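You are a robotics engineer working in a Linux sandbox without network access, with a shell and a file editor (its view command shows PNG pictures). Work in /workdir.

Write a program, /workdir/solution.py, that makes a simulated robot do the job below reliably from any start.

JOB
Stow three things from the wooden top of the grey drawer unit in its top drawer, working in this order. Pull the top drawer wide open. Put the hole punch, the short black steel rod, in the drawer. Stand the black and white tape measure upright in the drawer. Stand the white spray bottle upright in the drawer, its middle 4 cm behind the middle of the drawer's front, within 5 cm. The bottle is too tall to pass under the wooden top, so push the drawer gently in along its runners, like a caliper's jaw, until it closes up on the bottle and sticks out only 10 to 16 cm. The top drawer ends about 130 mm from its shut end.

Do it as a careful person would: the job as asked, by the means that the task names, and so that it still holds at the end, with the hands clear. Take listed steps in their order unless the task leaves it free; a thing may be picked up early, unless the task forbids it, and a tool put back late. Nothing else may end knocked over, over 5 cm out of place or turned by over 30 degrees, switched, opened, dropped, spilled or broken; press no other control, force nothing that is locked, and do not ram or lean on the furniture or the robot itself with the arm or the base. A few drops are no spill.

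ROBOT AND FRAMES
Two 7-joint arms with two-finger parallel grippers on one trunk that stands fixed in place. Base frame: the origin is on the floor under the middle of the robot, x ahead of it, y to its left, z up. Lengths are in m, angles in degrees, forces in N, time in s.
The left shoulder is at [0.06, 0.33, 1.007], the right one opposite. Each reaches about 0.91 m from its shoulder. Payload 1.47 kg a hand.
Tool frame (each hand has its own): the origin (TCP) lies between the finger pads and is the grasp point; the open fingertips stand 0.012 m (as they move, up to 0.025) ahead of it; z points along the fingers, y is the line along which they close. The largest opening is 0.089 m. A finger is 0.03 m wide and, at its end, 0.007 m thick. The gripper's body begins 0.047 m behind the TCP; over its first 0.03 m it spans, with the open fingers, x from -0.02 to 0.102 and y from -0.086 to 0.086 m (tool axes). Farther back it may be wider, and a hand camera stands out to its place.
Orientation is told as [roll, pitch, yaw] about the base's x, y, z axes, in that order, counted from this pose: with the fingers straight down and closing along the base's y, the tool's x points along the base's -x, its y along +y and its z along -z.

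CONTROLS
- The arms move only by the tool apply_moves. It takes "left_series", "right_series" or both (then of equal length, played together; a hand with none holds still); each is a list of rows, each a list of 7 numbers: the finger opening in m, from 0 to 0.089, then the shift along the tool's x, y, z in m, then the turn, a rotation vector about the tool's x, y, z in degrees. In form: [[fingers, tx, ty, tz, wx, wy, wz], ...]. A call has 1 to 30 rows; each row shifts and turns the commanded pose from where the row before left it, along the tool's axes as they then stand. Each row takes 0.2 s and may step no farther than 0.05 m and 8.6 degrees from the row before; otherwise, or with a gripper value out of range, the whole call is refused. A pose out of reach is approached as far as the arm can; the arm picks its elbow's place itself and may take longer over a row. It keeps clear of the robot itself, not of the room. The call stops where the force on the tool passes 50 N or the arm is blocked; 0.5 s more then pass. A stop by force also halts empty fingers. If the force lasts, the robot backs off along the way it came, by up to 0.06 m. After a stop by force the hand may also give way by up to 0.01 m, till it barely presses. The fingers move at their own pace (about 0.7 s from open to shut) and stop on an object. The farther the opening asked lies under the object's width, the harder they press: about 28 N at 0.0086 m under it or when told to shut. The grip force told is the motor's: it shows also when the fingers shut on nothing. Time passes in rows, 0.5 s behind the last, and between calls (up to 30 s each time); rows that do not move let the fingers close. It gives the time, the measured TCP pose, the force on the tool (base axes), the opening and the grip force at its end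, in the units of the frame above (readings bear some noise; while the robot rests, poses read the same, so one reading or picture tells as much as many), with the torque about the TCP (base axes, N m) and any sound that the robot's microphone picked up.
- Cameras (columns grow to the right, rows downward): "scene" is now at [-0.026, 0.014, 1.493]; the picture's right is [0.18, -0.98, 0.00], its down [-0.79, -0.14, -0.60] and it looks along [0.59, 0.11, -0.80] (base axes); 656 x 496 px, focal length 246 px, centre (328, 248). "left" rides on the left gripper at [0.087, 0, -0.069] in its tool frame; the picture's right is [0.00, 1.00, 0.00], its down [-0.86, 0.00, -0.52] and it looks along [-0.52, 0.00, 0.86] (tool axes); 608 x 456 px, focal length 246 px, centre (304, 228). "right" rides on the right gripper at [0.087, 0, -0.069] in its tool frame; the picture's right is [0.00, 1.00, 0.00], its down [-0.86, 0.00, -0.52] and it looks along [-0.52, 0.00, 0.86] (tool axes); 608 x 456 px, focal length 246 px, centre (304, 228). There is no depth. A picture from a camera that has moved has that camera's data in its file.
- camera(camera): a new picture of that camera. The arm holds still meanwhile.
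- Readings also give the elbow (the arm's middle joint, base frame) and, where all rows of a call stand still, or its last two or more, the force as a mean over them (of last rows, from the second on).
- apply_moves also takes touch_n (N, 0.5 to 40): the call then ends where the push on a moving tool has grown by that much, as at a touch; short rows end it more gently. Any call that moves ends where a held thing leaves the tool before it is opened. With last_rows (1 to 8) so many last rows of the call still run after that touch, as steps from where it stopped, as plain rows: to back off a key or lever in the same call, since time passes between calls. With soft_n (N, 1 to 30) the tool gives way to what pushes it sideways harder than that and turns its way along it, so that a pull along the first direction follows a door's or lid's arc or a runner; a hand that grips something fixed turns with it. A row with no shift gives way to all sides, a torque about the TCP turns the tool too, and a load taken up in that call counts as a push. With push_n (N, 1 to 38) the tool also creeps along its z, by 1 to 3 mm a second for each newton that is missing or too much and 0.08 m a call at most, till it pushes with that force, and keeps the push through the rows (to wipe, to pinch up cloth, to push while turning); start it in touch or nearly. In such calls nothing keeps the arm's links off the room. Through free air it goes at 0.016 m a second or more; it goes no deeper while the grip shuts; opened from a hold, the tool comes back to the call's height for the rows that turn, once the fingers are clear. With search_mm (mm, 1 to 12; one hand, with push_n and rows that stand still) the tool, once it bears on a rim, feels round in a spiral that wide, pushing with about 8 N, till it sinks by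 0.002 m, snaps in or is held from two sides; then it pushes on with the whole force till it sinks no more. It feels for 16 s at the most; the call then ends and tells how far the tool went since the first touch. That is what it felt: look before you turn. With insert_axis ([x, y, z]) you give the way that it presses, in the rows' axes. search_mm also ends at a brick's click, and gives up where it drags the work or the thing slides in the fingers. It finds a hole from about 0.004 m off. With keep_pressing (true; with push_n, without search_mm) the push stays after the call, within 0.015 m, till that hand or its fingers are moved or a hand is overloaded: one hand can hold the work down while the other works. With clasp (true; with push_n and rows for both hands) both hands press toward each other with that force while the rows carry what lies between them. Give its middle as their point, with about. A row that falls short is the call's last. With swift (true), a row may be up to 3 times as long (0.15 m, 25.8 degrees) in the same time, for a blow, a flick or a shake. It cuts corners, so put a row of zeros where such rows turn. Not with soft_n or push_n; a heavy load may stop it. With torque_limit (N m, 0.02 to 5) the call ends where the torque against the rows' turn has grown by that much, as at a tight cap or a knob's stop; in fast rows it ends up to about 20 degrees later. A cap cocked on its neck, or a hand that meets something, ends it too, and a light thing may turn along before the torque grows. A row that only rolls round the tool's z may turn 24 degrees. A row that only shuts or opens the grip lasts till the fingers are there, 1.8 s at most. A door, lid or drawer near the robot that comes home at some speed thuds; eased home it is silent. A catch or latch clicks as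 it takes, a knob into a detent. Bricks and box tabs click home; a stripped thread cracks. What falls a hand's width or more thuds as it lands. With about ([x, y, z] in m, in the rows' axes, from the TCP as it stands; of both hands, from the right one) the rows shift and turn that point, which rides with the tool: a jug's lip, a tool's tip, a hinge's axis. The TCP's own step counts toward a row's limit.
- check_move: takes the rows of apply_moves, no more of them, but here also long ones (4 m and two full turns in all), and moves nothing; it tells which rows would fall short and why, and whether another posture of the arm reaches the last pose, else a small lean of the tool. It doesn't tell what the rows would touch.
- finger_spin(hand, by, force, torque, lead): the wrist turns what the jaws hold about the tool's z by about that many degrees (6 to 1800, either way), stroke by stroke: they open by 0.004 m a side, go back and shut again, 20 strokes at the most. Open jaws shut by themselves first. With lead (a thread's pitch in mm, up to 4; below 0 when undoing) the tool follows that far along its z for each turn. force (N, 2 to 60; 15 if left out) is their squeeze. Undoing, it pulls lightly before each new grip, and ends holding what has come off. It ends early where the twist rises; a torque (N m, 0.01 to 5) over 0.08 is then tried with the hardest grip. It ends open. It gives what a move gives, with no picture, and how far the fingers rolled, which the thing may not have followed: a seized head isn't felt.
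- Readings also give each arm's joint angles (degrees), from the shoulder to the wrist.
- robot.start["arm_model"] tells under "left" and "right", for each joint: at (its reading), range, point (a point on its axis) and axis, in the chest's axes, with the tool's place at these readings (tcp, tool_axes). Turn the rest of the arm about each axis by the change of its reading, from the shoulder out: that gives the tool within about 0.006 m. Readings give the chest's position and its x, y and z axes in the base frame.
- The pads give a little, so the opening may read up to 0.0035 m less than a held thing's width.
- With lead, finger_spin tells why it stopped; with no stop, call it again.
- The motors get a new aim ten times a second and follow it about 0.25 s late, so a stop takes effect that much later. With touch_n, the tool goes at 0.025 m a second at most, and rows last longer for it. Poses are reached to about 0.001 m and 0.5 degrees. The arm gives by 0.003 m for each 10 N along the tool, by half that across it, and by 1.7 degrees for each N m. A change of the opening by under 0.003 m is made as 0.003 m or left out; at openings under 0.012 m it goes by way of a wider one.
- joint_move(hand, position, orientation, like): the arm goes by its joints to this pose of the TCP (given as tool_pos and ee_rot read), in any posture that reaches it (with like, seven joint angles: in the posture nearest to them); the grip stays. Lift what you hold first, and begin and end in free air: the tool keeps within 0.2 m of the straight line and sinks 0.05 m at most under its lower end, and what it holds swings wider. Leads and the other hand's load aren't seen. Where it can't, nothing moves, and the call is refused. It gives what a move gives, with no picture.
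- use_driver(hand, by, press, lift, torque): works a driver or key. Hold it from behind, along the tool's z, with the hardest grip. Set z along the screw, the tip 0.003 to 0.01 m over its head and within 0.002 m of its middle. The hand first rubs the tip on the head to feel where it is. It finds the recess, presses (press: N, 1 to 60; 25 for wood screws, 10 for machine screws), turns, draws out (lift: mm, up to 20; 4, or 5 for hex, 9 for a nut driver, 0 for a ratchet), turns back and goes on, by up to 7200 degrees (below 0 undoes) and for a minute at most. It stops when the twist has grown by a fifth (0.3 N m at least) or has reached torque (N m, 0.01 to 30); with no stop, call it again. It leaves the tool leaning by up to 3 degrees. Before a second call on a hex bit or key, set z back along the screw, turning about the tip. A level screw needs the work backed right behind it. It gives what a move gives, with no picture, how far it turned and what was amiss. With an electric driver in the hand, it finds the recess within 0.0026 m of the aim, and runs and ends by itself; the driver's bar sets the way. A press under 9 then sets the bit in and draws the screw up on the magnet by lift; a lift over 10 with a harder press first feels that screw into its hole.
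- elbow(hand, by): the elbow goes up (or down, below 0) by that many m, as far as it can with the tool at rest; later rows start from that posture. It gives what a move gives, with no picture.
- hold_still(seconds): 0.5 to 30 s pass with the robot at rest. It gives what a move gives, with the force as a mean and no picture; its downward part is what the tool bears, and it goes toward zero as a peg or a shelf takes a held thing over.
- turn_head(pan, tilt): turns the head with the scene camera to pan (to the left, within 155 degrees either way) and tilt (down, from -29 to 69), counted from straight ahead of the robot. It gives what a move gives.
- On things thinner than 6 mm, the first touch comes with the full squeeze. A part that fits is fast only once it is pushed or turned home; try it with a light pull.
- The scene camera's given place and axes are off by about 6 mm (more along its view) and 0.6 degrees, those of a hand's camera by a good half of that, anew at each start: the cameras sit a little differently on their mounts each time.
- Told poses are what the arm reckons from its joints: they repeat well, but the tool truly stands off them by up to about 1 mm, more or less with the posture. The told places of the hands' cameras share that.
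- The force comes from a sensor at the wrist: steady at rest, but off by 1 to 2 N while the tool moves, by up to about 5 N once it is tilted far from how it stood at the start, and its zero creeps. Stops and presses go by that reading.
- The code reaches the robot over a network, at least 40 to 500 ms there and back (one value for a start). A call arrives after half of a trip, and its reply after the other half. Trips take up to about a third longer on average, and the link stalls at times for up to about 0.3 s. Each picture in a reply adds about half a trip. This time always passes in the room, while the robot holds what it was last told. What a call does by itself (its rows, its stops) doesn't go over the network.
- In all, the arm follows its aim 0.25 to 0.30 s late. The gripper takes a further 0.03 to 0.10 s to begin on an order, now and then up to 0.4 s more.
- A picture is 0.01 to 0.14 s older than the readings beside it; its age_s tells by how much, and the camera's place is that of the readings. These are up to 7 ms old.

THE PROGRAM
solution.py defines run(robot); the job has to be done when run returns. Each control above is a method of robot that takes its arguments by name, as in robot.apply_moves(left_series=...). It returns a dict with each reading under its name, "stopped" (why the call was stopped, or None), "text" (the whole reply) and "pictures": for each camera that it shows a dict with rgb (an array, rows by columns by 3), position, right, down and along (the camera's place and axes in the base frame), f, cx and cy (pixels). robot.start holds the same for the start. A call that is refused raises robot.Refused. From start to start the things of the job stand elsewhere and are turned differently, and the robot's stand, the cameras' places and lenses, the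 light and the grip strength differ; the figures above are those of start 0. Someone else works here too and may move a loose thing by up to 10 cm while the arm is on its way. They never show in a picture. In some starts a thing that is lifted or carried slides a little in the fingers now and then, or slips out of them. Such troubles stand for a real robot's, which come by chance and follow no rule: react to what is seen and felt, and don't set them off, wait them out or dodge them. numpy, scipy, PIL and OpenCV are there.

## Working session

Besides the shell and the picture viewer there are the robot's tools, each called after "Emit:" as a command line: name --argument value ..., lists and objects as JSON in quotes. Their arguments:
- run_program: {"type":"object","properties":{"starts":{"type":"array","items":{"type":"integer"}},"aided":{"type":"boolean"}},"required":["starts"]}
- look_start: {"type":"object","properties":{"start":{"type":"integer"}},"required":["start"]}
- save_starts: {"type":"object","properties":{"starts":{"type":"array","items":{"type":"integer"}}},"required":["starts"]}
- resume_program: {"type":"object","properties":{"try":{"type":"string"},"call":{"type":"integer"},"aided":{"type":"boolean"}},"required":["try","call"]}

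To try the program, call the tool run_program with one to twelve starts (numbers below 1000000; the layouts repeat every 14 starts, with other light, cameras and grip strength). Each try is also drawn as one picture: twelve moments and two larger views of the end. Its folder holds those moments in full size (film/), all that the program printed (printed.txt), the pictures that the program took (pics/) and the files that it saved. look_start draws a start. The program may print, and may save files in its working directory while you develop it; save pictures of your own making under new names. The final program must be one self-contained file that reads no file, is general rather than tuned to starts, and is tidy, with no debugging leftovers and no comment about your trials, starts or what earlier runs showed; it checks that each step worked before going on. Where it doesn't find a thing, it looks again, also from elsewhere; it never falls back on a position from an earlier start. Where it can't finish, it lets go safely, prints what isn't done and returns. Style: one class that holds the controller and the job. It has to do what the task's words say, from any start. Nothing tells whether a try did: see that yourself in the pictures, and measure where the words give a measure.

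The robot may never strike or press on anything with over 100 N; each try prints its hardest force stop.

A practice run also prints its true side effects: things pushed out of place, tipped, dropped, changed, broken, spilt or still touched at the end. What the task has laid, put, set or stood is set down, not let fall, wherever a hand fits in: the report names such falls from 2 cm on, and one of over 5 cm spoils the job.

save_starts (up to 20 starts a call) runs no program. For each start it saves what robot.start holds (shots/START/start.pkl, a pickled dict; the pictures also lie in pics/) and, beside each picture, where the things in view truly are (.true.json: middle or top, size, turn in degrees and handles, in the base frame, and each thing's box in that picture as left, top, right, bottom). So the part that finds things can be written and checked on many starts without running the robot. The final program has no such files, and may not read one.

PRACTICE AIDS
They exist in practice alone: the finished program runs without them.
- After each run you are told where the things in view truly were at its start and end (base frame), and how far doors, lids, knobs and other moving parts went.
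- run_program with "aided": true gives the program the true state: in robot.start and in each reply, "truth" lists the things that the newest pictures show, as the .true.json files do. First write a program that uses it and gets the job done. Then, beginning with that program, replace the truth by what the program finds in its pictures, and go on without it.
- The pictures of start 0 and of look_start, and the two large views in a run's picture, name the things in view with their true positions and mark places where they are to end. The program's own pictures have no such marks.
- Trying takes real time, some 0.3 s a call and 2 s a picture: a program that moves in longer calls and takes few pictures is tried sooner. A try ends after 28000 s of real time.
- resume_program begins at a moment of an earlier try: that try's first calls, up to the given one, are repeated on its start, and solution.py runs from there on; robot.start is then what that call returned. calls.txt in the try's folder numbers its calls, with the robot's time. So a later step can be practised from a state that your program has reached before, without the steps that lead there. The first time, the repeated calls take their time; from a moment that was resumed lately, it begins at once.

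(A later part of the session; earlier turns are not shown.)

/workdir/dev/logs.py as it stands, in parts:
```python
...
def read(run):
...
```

```bash
cd /workdir; grep -v CHECK runs/049_start148/log.txt | tail -40; ls runs | tail -5
```

```text
PLAN spray bottle right z [-0.01, 0.0, -1.0] x [-0.75, 0.66, 0.01] [0.0, 0.0, 0.255] 0.027 skew 0 cpu 1.7
  401.7 r n12  [-0.2025, -0.1826, 0.2765] F [-0.2, 0.3, -0.1] M [-0.03, -0.01, 0.01] w 0.0716 q [39, -28, -28, 105, 2, 109, 58] st 0.0 
  404.8 r n12  [-0.1648, -0.0948, 0.2478] F [0.0, 0.2, 0.2] M [-0.03, 0.01, 0.0] w 0.0716 q [61, -20, -28, 103, -11, 103, -13] st 0.0 
  407.9 r n12  [-0.1274, -0.0081, 0.2203] F [-0.2, 0.3, -0.1] M [-0.03, 0.0, 0.01] w 0.0716 q [82, -17, -42, 104, -11, 88, -97] st 0.0 
INSPECT 21 spray@[-0.133, -0.007, -0.135] e[-4, -7, 1] 4° tilt0 up1.0 sc 60.5 ag 0.65 mv 3 before [-1, -7, 1] 5° tilt0 up1.0
  410.9 r n3  [-0.1313, -0.0065, 0.17] F [-0.4, 0.4, 0.0] M [-0.04, -0.04, 0.01] w 0.0716 q [82, -18, -43, 113, -12, 80, -93] st 0.0 
INSPECT 24 spray@[-0.131, -0.007, -0.135] e[-2, -7, 1] 4° tilt0 up1.0 sc 68.8 ag 0.65 mv 2 before [-4, -7, 1] 4° tilt0 up1.0
  413.1 r n2  [-0.1288, -0.0075, 0.17] F [-0.4, 0.2, 0.1] M [-0.03, -0.03, 0.0] w 0.0716 q [82, -18, -43, 113, -12, 80, -94] st 0.0 
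  415.9 r n10 {'touch_n': 3.0} [-0.1291, -0.0071, 0.1196] F [-0.3, 0.4, 0.0] M [-0.05, -0.03, 0.01] w 0.0716 q [81, -18, -44, 121, -12, 72, -94] st 0.0 
INSPECT 27 spray@[-0.129, -0.007, -0.135] e[0, -7, 1] 2° tilt0 up1.0 sc 77.2 ag 0.65 mv 2 before [-2, -7, 1] 4° tilt0 up1.0
  418.6 r n2  [-0.129, -0.0067, 0.1202] F [0.2, 1.2, 1.1] M [0.04, -0.09, 0.01] w 0.024 q [81, -18, -44, 121, -12, 72, -94] st 0.0 
MOVED 418.6 spray bottle (0.413, -0.11, 0.895, 133.0, 0) -> (0.41, -0.113, 0.895, 137.0, 0)
  420.1 r n4  [-0.1294, -0.0075, 0.1445] F [-0.2, 0.1, -7.9] M [-0.04, -0.05, 0.0] w 0.024 q [81, -18, -43, 118, -12, 76, -94] st 0.0 
LOAD 30 spray@[-0.125, -0.013, -0.115] e[8, -9, -4] -0° tilt0 up1.0 seen tilt 0.2 sc 50.7 ag 0.80 mv 9 nominal [2, -4, 0] -0° tilt0 up1.0
  425.4 r n15  [-0.2952, -0.0005, 0.145] F [-0.2, 0.0, -7.9] M [0.0, 0.0, 0.01] w 0.024 q [72, -39, -15, 137, -10, 81, -28] st 0.0 
  427.5 r n8 {'touch_n': 2.5} [-0.2942, 0.0006, 0.1207] F [-0.1, 0.3, -5.7] M [0.13, -0.03, 0.0] w 0.024 q [71, -39, -16, 141, -10, 77, -29] st 0.0 stopped in row 7 (right hand): TOUCH
  428.8 r n2  [-0.2942, 0.0006, 0.1207] F [-0.4, 0.2, -0.1] M [-0.03, -0.05, 0.0] w 0.0416 q [71, -39, -16, 141, -10, 77, -29] st 0.0 
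  433.9 r n22 {'touch_n': 3} [-0.295, 0.0002, 0.2201] F [-0.3, 0.2, -0.1] M [-0.02, -0.03, 0.0] w 0.0416 q [71, -36, -13, 123, -8, 92, -30] st 0.0 
  437.4 r n12  [-0.2762, -0.0906, 0.248] F [-0.3, 0.0, -0.3] M [0.0, -0.01, 0.0] w 0.0876 q [48, -35, -10, 117, -2, 106, 24] st 0.0 
  440.5 r n12  [-0.2583, -0.1815, 0.2774] F [-0.6, 0.3, 0.0] M [-0.03, -0.05, -0.01] w 0.0876 q [22, -39, -16, 115, 7, 109, 72] st 0.0 
  443.7 r n12  [-0.2395, -0.2719, 0.305] F [-0.5, 0.0, -0.2] M [0.04, -0.08, -0.01] w 0.0876 q [-6, -51, -14, 123, 13, 93, 119] st 0.0 
SURVEY 33 open 0.3947/0.3953 hole @[-0.113, 0.127, -0.135] e[-2, -3, 1] 2° tilt88 up1.0 | tape @[-0.108, -0.154, -0.135] e[1, -1, 0] 0° tilt1 up1.0 | spray@[-0.295, 0.001, -0.135] e[-2, -2, 1] -1° tilt0 up1.0 ['spra 114', 'tape 37', 'hole 24'] cpu 3.2
  451.0 r n12  [-0.2961, -0.0662, 0.2433] F [-0.7, 0.1, 0.1] M [0.0, -0.08, -0.01] w 0.0656 q [23, -43, -1, 126, 17, 99, 84] st 0.0 
  454.1 r n12  [-0.3526, 0.1396, 0.1817] F [-0.8, 0.3, 0.4] M [-0.03, -0.09, 0.01] w 0.0656 q [45, -13, 17, 111, 11, 88, 46] st 0.0 
  457.3 r n12  [-0.3527, 0.1392, 0.0412] F [-0.3, 0.1, 0.4] M [0.01, -0.03, 0.01] w 0.0656 q [54, -15, 15, 137, 4, 57, -23] st 0.0 
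  458.2 r n1  [-0.3508, 0.1397, 0.0084] F [-0.7, 0.2, -0.2] M [-0.02, -0.09, 0.0] w 0.0656 q [54, -11, 16, 139, 4, 51, -22] st 0.0 
  460.9 r n10 {'touch_n': 4} [-0.3502, 0.1397, -0.037] F [-0.4, 0.2, 0.1] M [-0.01, -0.05, 0.0] w 0.0656 q [53, -6, 16, 143, 2, 42, -21] st 0.0 
  463.0 r n2  [-0.3511, 0.1398, -0.0371] F [-2.9, 1.2, 0.0] M [0.07, 0.01, -0.06] w 0.03 q [53, -6, 16, 143, 3, 42, -22] st 0.0 
  466.1 r n12  [-0.2825, 0.1398, -0.0368] F [-5.9, 0.0, 1.1] M [0.05, -0.13, -0.24] w 0.03 q [48, -1, 12, 138, 0, 43, -29] st 0.0 
  469.3 r n12  [-0.2113, 0.1399, -0.0369] F [-6.2, -1.5, 2.1] M [0.08, -0.02, -0.11] w 0.03 q [44, 5, 9, 129, 0, 45, -36] st 0.0 
  472.4 r n12  [-0.1406, 0.1399, -0.0366] F [-4.9, -1.3, 0.5] M [-0.05, 0.18, 0.04] w 0.03 q [44, 13, 3, 119, 0, 47, -42] st 0.0 
  474.1 r n5  [-0.1111, 0.1398, -0.0367] F [-4.6, -0.3, 0.6] M [-0.13, 0.2, 0.0] w 0.03 q [42, 16, 2, 114, 0, 49, -45] st 0.0 
  477.0 r n11 {'touch_n': 9} [-0.0807, 0.1401, -0.0366] F [-7.0, -2.6, 2.3] M [-0.25, 0.21, -0.01] w 0.03 q [40, 20, 1, 109, 0, 51, -47] st 0.0 
  478.8 r n2  [-0.0807, 0.14, -0.0366] F [-0.8, 0.4, 0.0] M [-0.05, -0.1, 0.0] w 0.0548 q [40, 20, 1, 109, 0, 51, -47] st 0.0 
  480.1 r n3  [-0.0784, 0.1394, 0.0442] F [-0.2, 0.3, 0.4] M [-0.03, -0.02, -0.01] w 0.0548 q [39, 14, 2, 103, 0, 61, -47] st 0.0 
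  483.6 r n12  [-0.1647, 0.0403, 0.1834] F [-0.3, 0.4, 0.1] M [-0.05, -0.02, 0.0] w 0.088 q [36, -6, 2, 104, 2, 90, 15] st 0.0 
  486.7 r n12  [-0.2081, -0.1171, 0.2524] F [-0.5, 0.4, -0.1] M [-0.03, -0.06, -0.01] w 0.088 q [17, -32, -8, 117, 14, 97, 80] st 0.0 
  489.2 r n9  [-0.2399, -0.271, 0.3048] F [-0.9, 0.3, -0.3] M [0.03, -0.14, -0.04] w 0.088 q [-9, -50, -13, 123, 14, 93, 118] st 0.0 
SURVEY 36 open 0.1247/0.125 hole @[0.157, 0.127, -0.135] e[-2, -3, 1] 2° tilt88 up1.0 | tape @[0.162, -0.154, -0.135] e[1, 1, 0] 0° tilt1 up1.0 | spray@[-0.025, 0.001, -0.135] e[2, -1, 1] -1° tilt0 up1.0 ['spra 252'] cpu 2.2
The job is done.
048_start148
048_start149
048_start150
048_start151
049_start148
```

View /workdir/runs/049_start148/film.png

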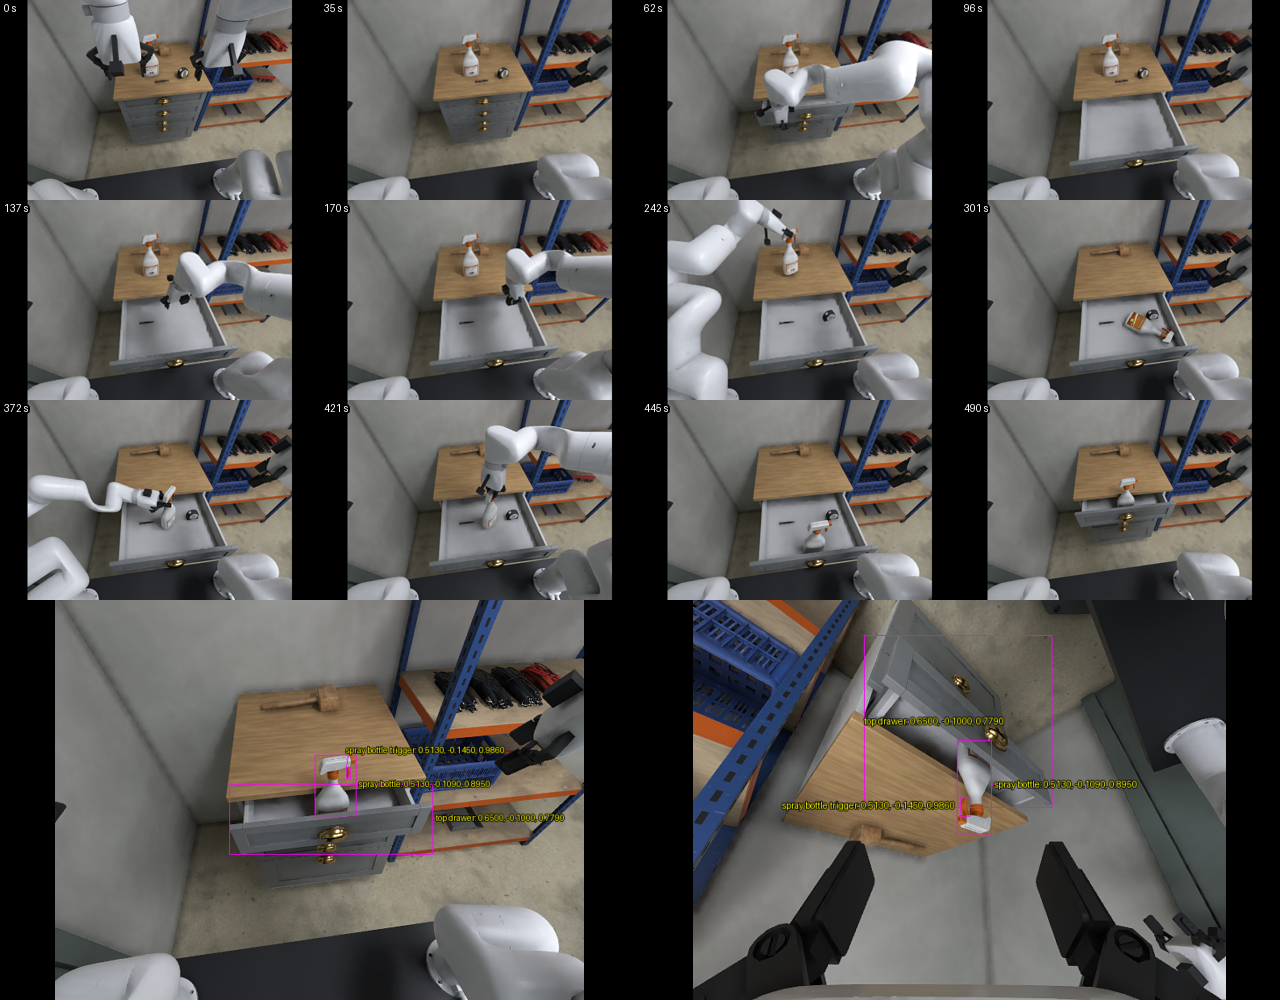

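```bash
cd /workdir; cp dev/stow.py dev/stow_v12.py; cp dev/stow.py solution.py; cmp solution.py dev/stow.py && python -c "import ast;ast.parse(open('solution.py').read())" && awk 'length>120' solution.py | wc -l; cat dev/ver.py
```

```text
0
import sys,glob,json,cv2,numpy as np,os
tiles=[]
for d in sorted(glob.glob(f'../runs/{sys.argv[1]}_*')):
    sc=sorted(glob.glob(d+'/pics/*_scene.png'))
    f=sc[-2]; j=json.load(open(f[:-4]+'.json')); im=cv2.imread(f)
    p=np.array([0.38,-0.04,0.8])-j['position']; z=p@j['along']; u=int(j['cx']+j['f']*(p@j['right'])/z); v=int(j['cy']+j['f']*(p@j['down'])/z)
    im=cv2.copyMakeBorder(im,100,100,100,100,0)[v+100-115:v+100+85,u+100-125:u+100+125]
    im=cv2.resize(im,None,fx=2,fy=2,interpolation=cv2.INTER_CUBIC); cv2.putText(im,d.split('_')[-1]+' '+os.path.basename(f),(5,20),0,0.6,(0,255,255),2); tiles.append(im)
while len(tiles)%4: tiles.append(0*tiles[0])
cv2.imwrite('ver.png',np.vstack([np.hstack(tiles[i:i+4]) for i in range(0,len(tiles),4)]))
```

Emit:
run_program --starts '[418,419,420,421,422,423,424,425,426,427,428,429]'

```text
start 418: the program ran to its end; ended at 368 s after 217 calls; force stops 0; side effects: none; picture: runs/050_start418/film.png
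truly, at the start (base frame, m): top drawer middle [0.725, -0.05, 0.779], slid to 0.0 (shut 0.0, open 0.475); hole punch middle [0.598, -0.053, 0.901], turned 180.0 degrees; tape measure middle [0.518, -0.085, 0.928], turned 6.0 degrees; spray bottle middle [0.61, 0.097, 1.03], turned 89.0 degrees; spray bottle trigger middle [0.609, 0.061, 1.12], turned to -0.0 degrees (shut 0.0, open 20.0)
truly, at the end (base frame, m): top drawer middle [0.601, -0.05, 0.779], slid to 0.1244 (shut 0.0, open 0.475); tape measure middle [0.602, -0.18, 0.794], turned 15.0 degrees; spray bottle middle [0.462, -0.051, 0.895], turned 90.0 degrees; spray bottle trigger middle [0.462, -0.088, 0.986], turned to -0.0 degrees (shut 0.0, open 20.0)
truly, parts that move: top drawer slides from 0 (shut) to 475 (open) mm: 0 at the start, 0 to 345.2 on the way, 124.4 at the end; spray bottle trigger turns from 0 (shut) to 20 (open) degrees: -0 at the start, -0 to -0 on the way, -0 at the end; second drawer slides from 0 (shut) to 475 (open) mm: 0 at the start, 0 to 0 on the way, 0 at the end; third drawer slides from 0 (shut) to 475 (open) mm: 0 at the start, 0 to 0 on the way, 0 at the end
Trouble: there is no clear way for the hole punch.
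The job is done.

start 419: the program ran to its end; ended at 321 s after 176 calls; force stops 0; side effects: none; picture: runs/050_start419/film.png
truly, at the start (base frame, m): top drawer middle [0.775, -0.05, 0.779], slid to 0.0 (shut 0.0, open 0.475); hole punch middle [0.648, -0.053, 0.901], turned 180.0 degrees; tape measure middle [0.727, -0.139, 0.928], turned -97.0 degrees; spray bottle middle [0.681, 0.1, 1.03], turned -146.0 degrees; spray bottle trigger middle [0.711, 0.121, 1.12], turned to -0.0 degrees (shut 0.0, open 20.0)
truly, at the end (base frame, m): top drawer middle [0.65, -0.05, 0.779], slid to 0.1247 (shut 0.0, open 0.475); spray bottle middle [0.513, -0.051, 0.895], turned -90.0 degrees
truly, parts that move: top drawer slides from 0 (shut) to 475 (open) mm: 0 at the start, 0 to 395.2 on the way, 124.7 at the end; spray bottle trigger turns from 0 (shut) to 20 (open) degrees: -0 at the start, -0 to -0 on the way, -0 at the end; second drawer slides from 0 (shut) to 475 (open) mm: 0 at the start, 0 to 0 on the way, 0 at the end; third drawer slides from 0 (shut) to 475 (open) mm: 0 at the start, 0 to 0 on the way, 0 at the end
Trouble: the right hand did not arrive: stopped in row 18 (right hand): the held thing left the tool.
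The job is done.

start 420: the program ran to its end; ended at 357 s after 207 calls; force stops 0; side effects: none; picture: runs/050_start420/film.png
truly, at the start (base frame, m): top drawer middle [0.775, -0.05, 0.779], slid to 0.0 (shut 0.0, open 0.475); hole punch middle [0.648, -0.053, 0.901], turned 180.0 degrees; tape measure middle [0.794, -0.031, 0.928], turned 16.0 degrees; spray bottle middle [0.674, 0.179, 1.03], turned 98.0 degrees; spray bottle trigger middle [0.679, 0.142, 1.12], turned to -0.0 degrees (shut 0.0, open 20.0)
truly, at the end (base frame, m): top drawer middle [0.651, -0.05, 0.779], slid to 0.124 (shut 0.0, open 0.475); spray bottle middle [0.513, -0.046, 0.895], turned 90.0 degrees; spray bottle trigger middle [0.513, -0.083, 0.986], turned to -0.0 degrees (shut 0.0, open 20.0)
truly, parts that move: top drawer slides from 0 (shut) to 475 (open) mm: 0 at the start, 0 to 393.8 on the way, 124 at the end; spray bottle trigger turns from 0 (shut) to 20 (open) degrees: -0 at the start, -0 to -0 on the way, -0 at the end; second drawer slides from 0 (shut) to 475 (open) mm: 0 at the start, 0 to 0 on the way, 0 at the end; third drawer slides from 0 (shut) to 475 (open) mm: 0 at the start, 0 to 0 on the way, 0 at the end
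Trouble: the spray bottle slid in the jaws.
The job is done.

start 421: the program ran to its end; ended at 300 s after 169 calls; force stops 0; side effects: none; picture: runs/050_start421/film.png
truly, at the start (base frame, m): top drawer middle [0.725, -0.05, 0.779], slid to 0.0 (shut 0.0, open 0.475); hole punch middle [0.598, -0.053, 0.901], turned 180.0 degrees; tape measure middle [0.806, -0.082, 0.928], turned -74.0 degrees; spray bottle middle [0.656, 0.121, 1.03], turned -46.0 degrees; spray bottle trigger middle [0.631, 0.147, 1.12], turned to -0.0 degrees (shut 0.0, open 20.0)
truly, at the end (base frame, m): top drawer middle [0.601, -0.05, 0.779], slid to 0.1236 (shut 0.0, open 0.475); tape measure middle [0.602, -0.181, 0.794], turned -151.0 degrees; spray bottle middle [0.463, -0.044, 0.895], turned -90.0 degrees
truly, parts that move: top drawer slides from 0 (shut) to 475 (open) mm: 0 at the start, 0 to 345.5 on the way, 123.6 at the end; spray bottle trigger turns from 0 (shut) to 20 (open) degrees: -0 at the start, -0 to -0 on the way, -0 at the end; second drawer slides from 0 (shut) to 475 (open) mm: 0 at the start, 0 to 0 on the way, 0 at the end; third drawer slides from 0 (shut) to 475 (open) mm: 0 at the start, 0 to 0 on the way, 0 at the end
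The job is done.

start 422: the program ran to its end; ended at 377 s after 189 calls; force stops 0; side effects: none; picture: runs/050_start422/film.png
truly, at the start (base frame, m): top drawer middle [0.775, 0.0, 0.779], slid to 0.0 (shut 0.0, open 0.475); hole punch middle [0.648, -0.003, 0.901], turned 180.0 degrees; tape measure middle [0.792, -0.072, 0.928], turned 158.0 degrees; spray bottle middle [0.716, 0.136, 1.03], turned -93.0 degrees; spray bottle trigger middle [0.718, 0.173, 1.12], turned to -0.0 degrees (shut 0.0, open 20.0)
truly, at the end (base frame, m): top drawer middle [0.652, 0.0, 0.779], slid to 0.1229 (shut 0.0, open 0.475); spray bottle middle [0.512, -0.001, 0.895], turned 88.0 degrees
truly, parts that move: top drawer slides from 0 (shut) to 475 (open) mm: 0 at the start, 0 to 394.8 on the way, 122.9 at the end; spray bottle trigger turns from 0 (shut) to 20 (open) degrees: -0 at the start, -0 to -0 on the way, -0 at the end; second drawer slides from 0 (shut) to 475 (open) mm: 0 at the start, 0 to 0 on the way, 0 at the end; third drawer slides from 0 (shut) to 475 (open) mm: 0 at the start, 0 to 0 on the way, 0 at the end
The job is done.

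start 423: the program ran to its end; ended at 299 s after 174 calls; force stops 0; side effects: none; picture: runs/050_start423/film.png
truly, at the start (base frame, m): top drawer middle [0.725, -0.05, 0.779], slid to 0.0 (shut 0.0, open 0.475); hole punch middle [0.598, -0.053, 0.901], turned 180.0 degrees; tape measure middle [0.819, -0.09, 0.928], turned 170.0 degrees; spray bottle middle [0.638, 0.154, 1.03], turned -84.0 degrees; spray bottle trigger middle [0.634, 0.191, 1.12], turned to -0.0 degrees (shut 0.0, open 20.0)
truly, at the end (base frame, m): top drawer middle [0.601, -0.05, 0.779], slid to 0.1236 (shut 0.0, open 0.475); spray bottle middle [0.463, -0.044, 0.895], turned -90.0 degrees
truly, parts that move: top drawer slides from 0 (shut) to 475 (open) mm: 0 at the start, 0 to 344.2 on the way, 123.6 at the end; spray bottle trigger turns from 0 (shut) to 20 (open) degrees: -0 at the start, -0 to -0 on the way, -0 at the end; second drawer slides from 0 (shut) to 475 (open) mm: 0 at the start, 0 to 0 on the way, 0 at the end; third drawer slides from 0 (shut) to 475 (open) mm: 0 at the start, 0 to 0 on the way, 0 at the end
The job is done.

start 424: the program ran to its end; ended at 323 s after 176 calls; force stops 0; side effects: none; picture: runs/050_start424/film.png
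truly, at the start (base frame, m): top drawer middle [0.775, 0.0, 0.779], slid to 0.0 (shut 0.0, open 0.475); hole punch middle [0.648, -0.003, 0.901], turned 180.0 degrees; tape measure middle [0.838, 0.003, 0.928], turned -134.0 degrees; spray bottle middle [0.66, 0.21, 1.03], turned 38.0 degrees; spray bottle trigger middle [0.631, 0.187, 1.12], turned to -0.0 degrees (shut 0.0, open 20.0)
truly, at the end (base frame, m): top drawer middle [0.653, 0.0, 0.779], slid to 0.1226 (shut 0.0, open 0.475); spray bottle middle [0.513, 0.004, 0.895], turned -90.0 degrees
truly, parts that move: top drawer slides from 0 (shut) to 475 (open) mm: 0 at the start, 0 to 394.6 on the way, 122.6 at the end; spray bottle trigger turns from 0 (shut) to 20 (open) degrees: -0 at the start, -0 to -0 on the way, -0 at the end; second drawer slides from 0 (shut) to 475 (open) mm: 0 at the start, 0 to 0 on the way, 0 at the end; third drawer slides from 0 (shut) to 475 (open) mm: 0 at the start, 0 to 0 on the way, 0 at the end
The job is done.

start 425: the program ran to its end; ended at 320 s after 170 calls; force stops 0; side effects: none; picture: runs/050_start425/film.png
truly, at the start (base frame, m): top drawer middle [0.725, -0.05, 0.779], slid to 0.0 (shut 0.0, open 0.475); hole punch middle [0.598, -0.053, 0.901], turned 180.0 degrees; tape measure middle [0.739, -0.13, 0.928], turned 1.0 degrees; spray bottle middle [0.634, 0.178, 1.03], turned 66.0 degrees; spray bottle trigger middle [0.619, 0.144, 1.12], turned to -0.0 degrees (shut 0.0, open 20.0)
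truly, at the end (base frame, m): top drawer middle [0.603, -0.05, 0.779], slid to 0.1217 (shut 0.0, open 0.475); spray bottle middle [0.463, -0.038, 0.895], turned -90.0 degrees
truly, parts that move: top drawer slides from 0 (shut) to 475 (open) mm: 0 at the start, 0 to 346 on the way, 121.7 at the end; spray bottle trigger turns from 0 (shut) to 20 (open) degrees: -0 at the start, -0 to -0 on the way, -0 at the end; second drawer slides from 0 (shut) to 475 (open) mm: 0 at the start, 0 to 0 on the way, 0 at the end; third drawer slides from 0 (shut) to 475 (open) mm: 0 at the start, 0 to 0 on the way, 0 at the end
The job is done.

start 426: the program ran to its end; ended at 349 s after 199 calls; force stops 0; side effects: none; picture: runs/050_start426/film.png
truly, at the start (base frame, m): top drawer middle [0.775, -0.05, 0.779], slid to 0.0 (shut 0.0, open 0.475); hole punch middle [0.648, -0.053, 0.901], turned 180.0 degrees; tape measure middle [0.77, -0.067, 0.928], turned 19.0 degrees; spray bottle middle [0.677, 0.182, 1.03], turned 158.0 degrees; spray bottle trigger middle [0.711, 0.168, 1.12], turned to -0.0 degrees (shut 0.0, open 20.0)
truly, at the end (base frame, m): top drawer middle [0.65, -0.05, 0.779], slid to 0.1252 (shut 0.0, open 0.475); spray bottle middle [0.513, -0.048, 0.895], turned 90.0 degrees; spray bottle trigger middle [0.512, -0.084, 0.986], turned to -0.0 degrees (shut 0.0, open 20.0)
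truly, parts that move: top drawer slides from 0 (shut) to 475 (open) mm: 0 at the start, 0 to 394.4 on the way, 125.2 at the end; spray bottle trigger turns from 0 (shut) to 20 (open) degrees: -0 at the start, -0 to -0 on the way, -0 at the end; second drawer slides from 0 (shut) to 475 (open) mm: 0 at the start, 0 to 0 on the way, 0 at the end; third drawer slides from 0 (shut) to 475 (open) mm: 0 at the start, 0 to 0 on the way, 0 at the end
Trouble: the right hand did not arrive: stopped in row 1 (right hand): the held thing left the tool.
The job is done.

start 427: the program ran to its end; ended at 303 s after 165 calls; force stops 0; side effects: none; picture: runs/050_start427/film.png
truly, at the start (base frame, m): top drawer middle [0.775, -0.05, 0.779], slid to 0.0 (shut 0.0, open 0.475); hole punch middle [0.648, -0.053, 0.901], turned 180.0 degrees; tape measure middle [0.728, 0.033, 0.928], turned -18.0 degrees; spray bottle middle [0.699, 0.209, 1.03], turned 126.0 degrees
truly, at the end (base frame, m): top drawer middle [0.649, -0.05, 0.779], slid to 0.1262 (shut 0.0, open 0.475); spray bottle middle [0.513, -0.057, 0.895], turned 90.0 degrees; spray bottle trigger middle [0.513, -0.094, 0.986], turned to -0.0 degrees (shut 0.0, open 20.0)
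truly, parts that move: top drawer slides from 0 (shut) to 475 (open) mm: 0 at the start, 0 to 395.5 on the way, 126.2 at the end; second drawer slides from 0 (shut) to 475 (open) mm: 0 at the start, 0 to 0 on the way, 0 at the end; third drawer slides from 0 (shut) to 475 (open) mm: 0 at the start, 0 to 0 on the way, 0 at the end; spray bottle trigger turns from 0 (shut) to 20 (open) degrees: -0 at the start, -0 to -0 on the way, -0 at the end
The job is done.

start 428: the program ran to its end; ended at 338 s after 182 calls; force stops 0; side effects: none; picture: runs/050_start428/film.png
truly, at the start (base frame, m): top drawer middle [0.775, -0.1, 0.779], slid to 0.0 (shut 0.0, open 0.475); hole punch middle [0.648, -0.103, 0.901], turned 180.0 degrees; tape measure middle [0.68, -0.246, 0.928], turned 107.0 degrees; spray bottle middle [0.737, -0.039, 1.03], turned 97.0 degrees; spray bottle trigger middle [0.741, -0.075, 1.12], turned to -0.0 degrees (shut 0.0, open 20.0)
truly, at the end (base frame, m): top drawer middle [0.649, -0.1, 0.779], slid to 0.1257 (shut 0.0, open 0.475); spray bottle middle [0.513, -0.099, 0.895], turned -90.0 degrees; spray bottle trigger middle [0.512, -0.063, 0.986], turned to -0.0 degrees (shut 0.0, open 20.0)
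truly, parts that move: top drawer slides from 0 (shut) to 475 (open) mm: 0 at the start, 0 to 395.5 on the way, 125.7 at the end; spray bottle trigger turns from 0 (shut) to 20 (open) degrees: -0 at the start, -0 to -0 on the way, -0 at the end; second drawer slides from 0 (shut) to 475 (open) mm: 0 at the start, 0 to 0 on the way, 0 at the end; third drawer slides from 0 (shut) to 475 (open) mm: 0 at the start, 0 to 0 on the way, 0 at the end
The job is done.

start 429: the program ran to its end; ended at 317 s after 176 calls; force stops 0; side effects: none; picture: runs/050_start429/film.png
truly, at the start (base frame, m): top drawer middle [0.775, 0.0, 0.779], slid to 0.0 (shut 0.0, open 0.475); hole punch middle [0.648, -0.003, 0.901], turned 180.0 degrees; tape measure middle [0.69, -0.151, 0.928], turned 123.0 degrees; spray bottle middle [0.742, 0.247, 1.03], turned 42.0 degrees; spray bottle trigger middle [0.715, 0.223, 1.12], turned to -0.0 degrees (shut 0.0, open 20.0)
truly, at the end (base frame, m): top drawer middle [0.65, 0.0, 0.779], slid to 0.1254 (shut 0.0, open 0.475); spray bottle middle [0.513, -0.002, 0.895], turned -90.0 degrees
truly, parts that move: top drawer slides from 0 (shut) to 475 (open) mm: 0 at the start, 0 to 394.5 on the way, 125.4 at the end; spray bottle trigger turns from 0 (shut) to 20 (open) degrees: -0 at the start, -0 to -0 on the way, -0 at the end; second drawer slides from 0 (shut) to 475 (open) mm: 0 at the start, 0 to 0 on the way, 0 at the end; third drawer slides from 0 (shut) to 475 (open) mm: 0 at the start, 0 to 0 on the way, 0 at the end
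The job is done.
```

```bash
cd /workdir/dev; python ver.py 050; cmp stow.py ../solution.py && echo same; for s in 418 419 420 426; do echo == $s; cat ../runs/050_start$s/printed.txt; done; ls ../runs/050_start418
```

```text
same
== 418
Trouble: there is no clear way for the hole punch.
The job is done.
== 419
Trouble: the right hand did not arrive: stopped in row 18 (right hand): the held thing left the tool.
The job is done.
== 420
Trouble: the spray bottle slid in the jaws.
The job is done.
== 426
Trouble: the right hand did not arrive: stopped in row 1 (right hand): the held thing left the tool.
The job is done.
calls.txt
film
film.png
pics
printed.txt
solution.py
```

View /workdir/dev/ver.png

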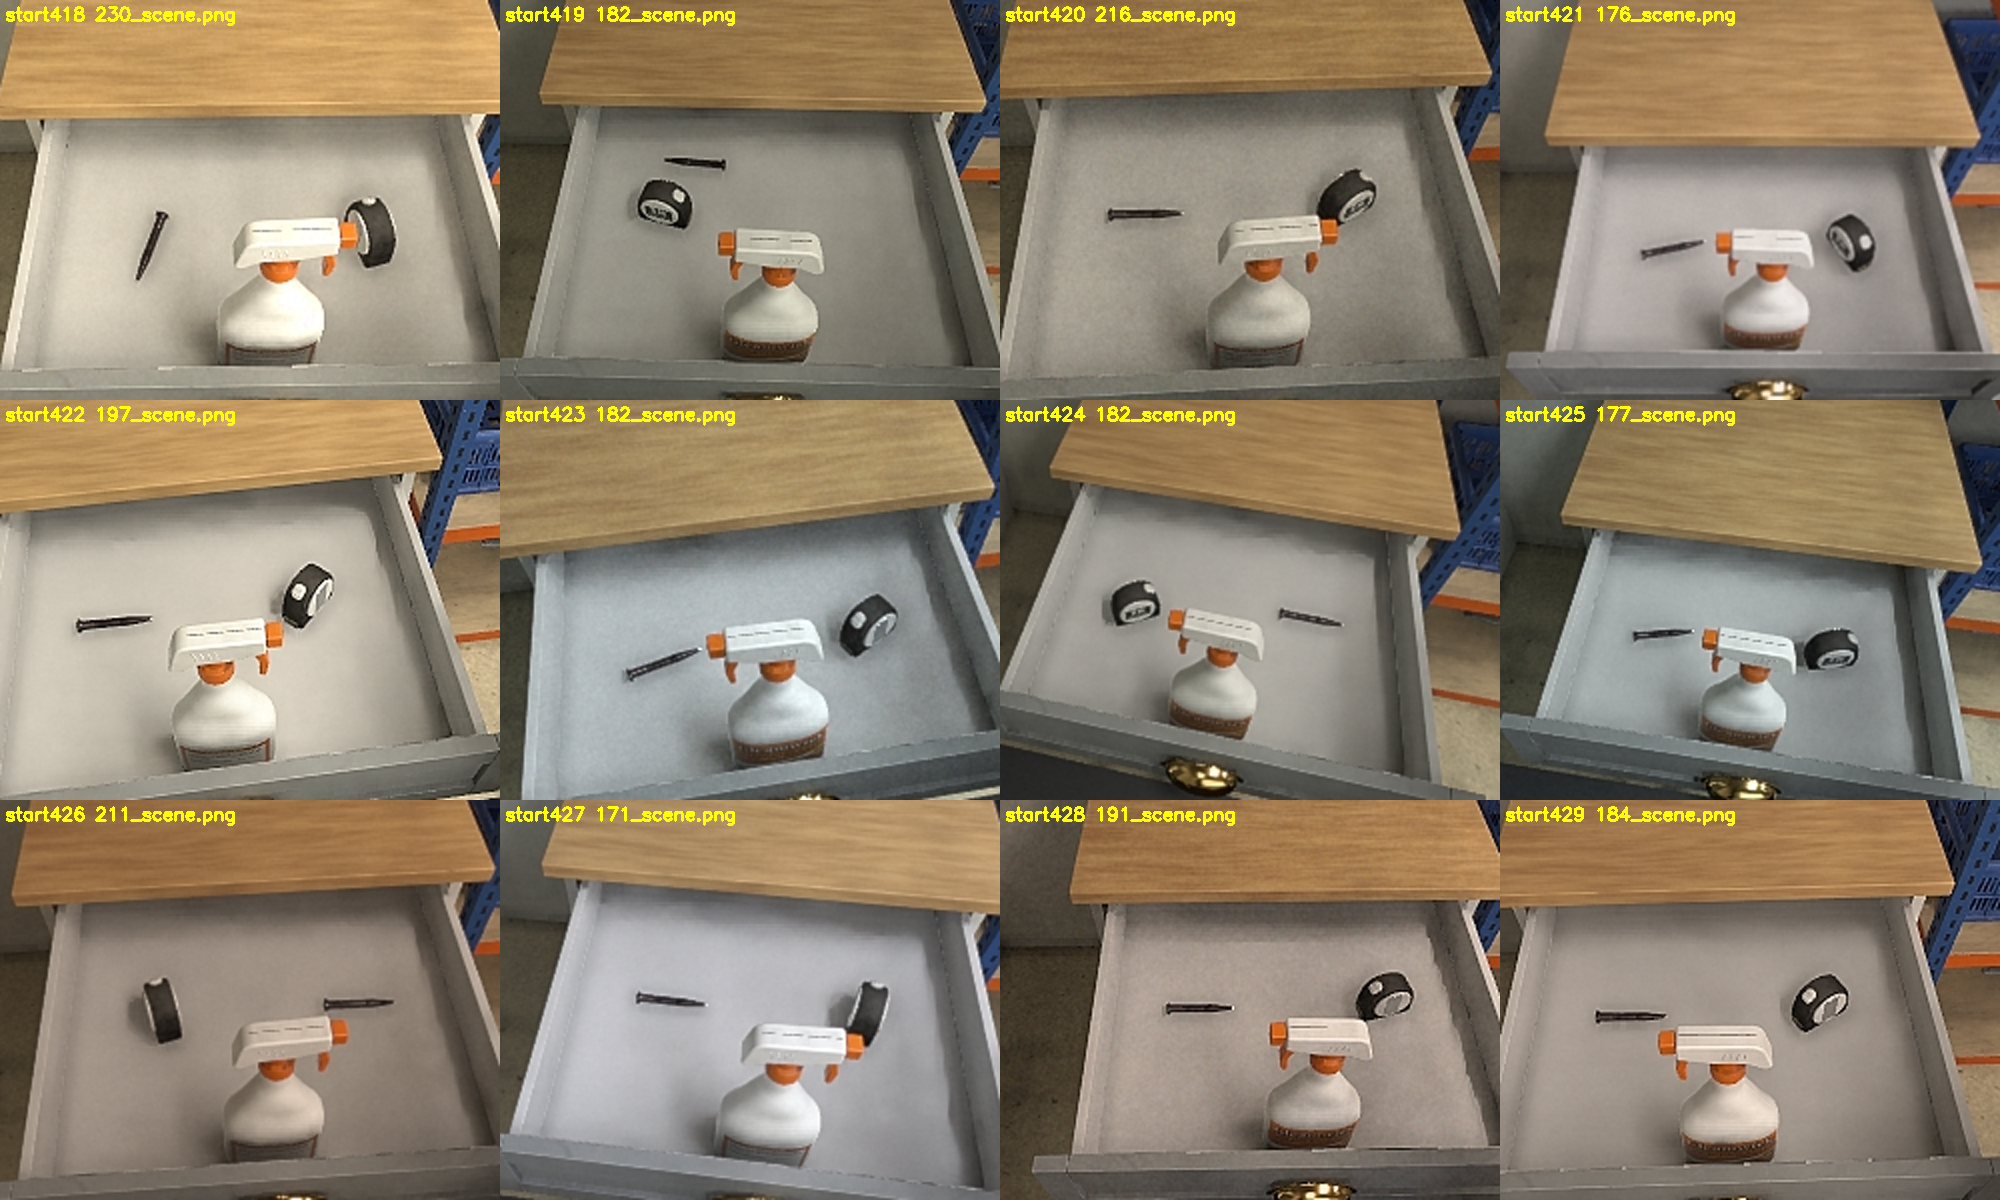

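```bash
cd /workdir/runs; for s in 419 426 418; do echo == $s; cut -c1-170 050_start$s/calls.txt | sed -n 55,125p; done | head -230
```

```text
== 419
55 102.3 s apply_moves
56 102.4 s camera
57 104.1 s apply_moves
58 104.3 s camera
59 105.6 s apply_moves
60 108.9 s apply_moves
61 109.8 s apply_moves
62 110.0 s camera
63 112.4 s apply_moves
64 113.8 s apply_moves
65 114.2 s check_move
66 118.2 s apply_moves
67 119.5 s apply_moves
68 124.4 s apply_moves
69 124.7 s check_move
70 127.8 s apply_moves
71 129.7 s apply_moves
72 129.8 s camera
73 130.1 s camera
74 130.3 s camera
75 134.4 s camera
76 134.7 s camera
77 134.9 s camera
78 139.1 s check_move
79 139.4 s check_move
80 142.7 s apply_moves
81 145.8 s apply_moves
82 149.0 s apply_moves
83 149.2 s camera
84 150.7 s apply_moves
85 150.9 s camera
86 152.1 s apply_moves
87 155.0 s apply_moves
88 155.1 s camera
89 156.8 s apply_moves
90 158.3 s apply_moves
91 158.6 s check_move
92 162.9 s apply_moves
93 164.8 s apply_moves
94 168.1 s apply_moves
95 169.3 s apply_moves
96 174.3 s apply_moves
97 174.6 s check_move
98 177.7 s apply_moves
99 180.8 s apply_moves
100 183.9 s apply_moves
101 185.1 s joint_move
102 185.2 s camera
103 185.7 s camera
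104 186.0 s camera
105 189.6 s check_move
106 192.7 s apply_moves
107 195.8 s apply_moves
108 198.9 s apply_moves
109 201.4 s apply_moves
110 201.6 s camera
111 203.5 s check_move
112 206.6 s apply_moves
113 209.7 s apply_moves
114 212.8 s apply_moves
115 215.2 s apply_moves
116 216.6 s check_move
117 216.9 s check_move
118 220.0 s apply_moves
119 223.2 s apply_moves
120 224.5 s apply_moves
121 224.6 s camera
122 224.9 s camera
123 225.2 s camera
124 226.9 s apply_moves
125 227.1 s camera
== 426
55 98.8 s apply_moves
56 101.8 s apply_moves
57 101.9 s camera
58 103.5 s apply_moves
59 103.5 s camera
60 104.7 s apply_moves
61 107.9 s apply_moves
62 108.7 s apply_moves
63 108.8 s camera
64 110.4 s apply_moves
65 111.8 s apply_moves
66 112.1 s check_move
67 112.7 s apply_moves
68 114.2 s apply_moves
69 119.1 s apply_moves
70 119.4 s check_move
71 122.4 s apply_moves
72 125.5 s apply_moves
73 128.6 s apply_moves
74 128.7 s camera
75 128.9 s camera
76 129.1 s camera
77 133.8 s check_move
78 134.1 s check_move
79 137.2 s apply_moves
80 140.2 s apply_moves
81 143.2 s apply_moves
82 143.3 s camera
83 144.7 s apply_moves
84 144.8 s camera
85 146.0 s apply_moves
86 149.2 s apply_moves
87 150.2 s apply_moves
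88 150.3 s camera
89 151.8 s apply_moves
90 153.3 s apply_moves
91 153.5 s check_move
92 157.8 s apply_moves
93 159.6 s apply_moves
94 162.8 s apply_moves
95 164.3 s apply_moves
96 169.1 s apply_moves
97 169.4 s check_move
98 172.4 s apply_moves
99 175.4 s apply_moves
100 178.5 s apply_moves
101 179.9 s joint_move
102 180.0 s camera
103 180.2 s camera
104 180.4 s camera
105 184.6 s check_move
106 184.8 s check_move
107 188.2 s apply_moves
108 191.2 s apply_moves
109 193.8 s apply_moves
110 193.9 s camera
111 196.1 s apply_moves
112 196.2 s camera
113 197.4 s apply_moves
114 200.1 s apply_moves
115 200.2 s camera
116 201.8 s apply_moves
117 203.2 s apply_moves
118 203.5 s check_move
119 207.8 s apply_moves
120 209.6 s apply_moves
121 212.9 s apply_moves
122 214.2 s apply_moves
123 219.2 s apply_moves
124 219.5 s check_move
125 222.5 s apply_moves
== 418
55 95.8 s check_move
56 96.0 s check_move
57 96.5 s check_move
58 96.9 s check_move
59 97.2 s check_move
60 97.6 s check_move
61 97.9 s check_move
62 98.3 s check_move
63 101.4 s apply_moves
64 104.7 s apply_moves
65 104.8 s camera
66 107.1 s apply_moves
67 107.3 s camera
68 108.6 s apply_moves
69 111.8 s apply_moves
70 112.9 s apply_moves
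71 113.1 s camera
72 114.8 s apply_moves
73 116.3 s apply_moves
74 119.5 s apply_moves
75 120.8 s apply_moves
76 125.9 s apply_moves
77 126.2 s check_move
78 129.5 s apply_moves
79 131.4 s apply_moves
80 131.5 s camera
81 131.8 s camera
82 132.2 s camera
83 136.9 s check_move
84 137.3 s check_move
85 137.5 s check_move
86 137.8 s check_move
87 138.0 s check_move
88 138.4 s check_move
89 138.7 s check_move
90 138.9 s check_move
91 139.2 s check_move
92 139.4 s check_move
93 139.8 s check_move
94 140.1 s check_move
95 140.5 s check_move
96 143.6 s apply_moves
97 146.3 s apply_moves
98 146.4 s camera
99 148.7 s apply_moves
100 148.9 s camera
101 150.9 s apply_moves
102 154.1 s apply_moves
103 155.0 s apply_moves
104 155.2 s camera
105 156.9 s apply_moves
106 158.4 s apply_moves
107 159.0 s check_move
108 159.3 s check_move
109 166.0 s apply_moves
110 172.8 s apply_moves
111 174.7 s apply_moves
112 176.6 s apply_moves
113 179.7 s apply_moves
114 180.9 s apply_moves
115 186.1 s apply_moves
116 186.4 s check_move
117 189.5 s apply_moves
118 192.6 s apply_moves
119 195.7 s apply_moves
120 198.2 s apply_moves
121 200.0 s joint_move
122 200.2 s camera
123 200.5 s camera
124 200.8 s camera
125 206.2 s check_move
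```

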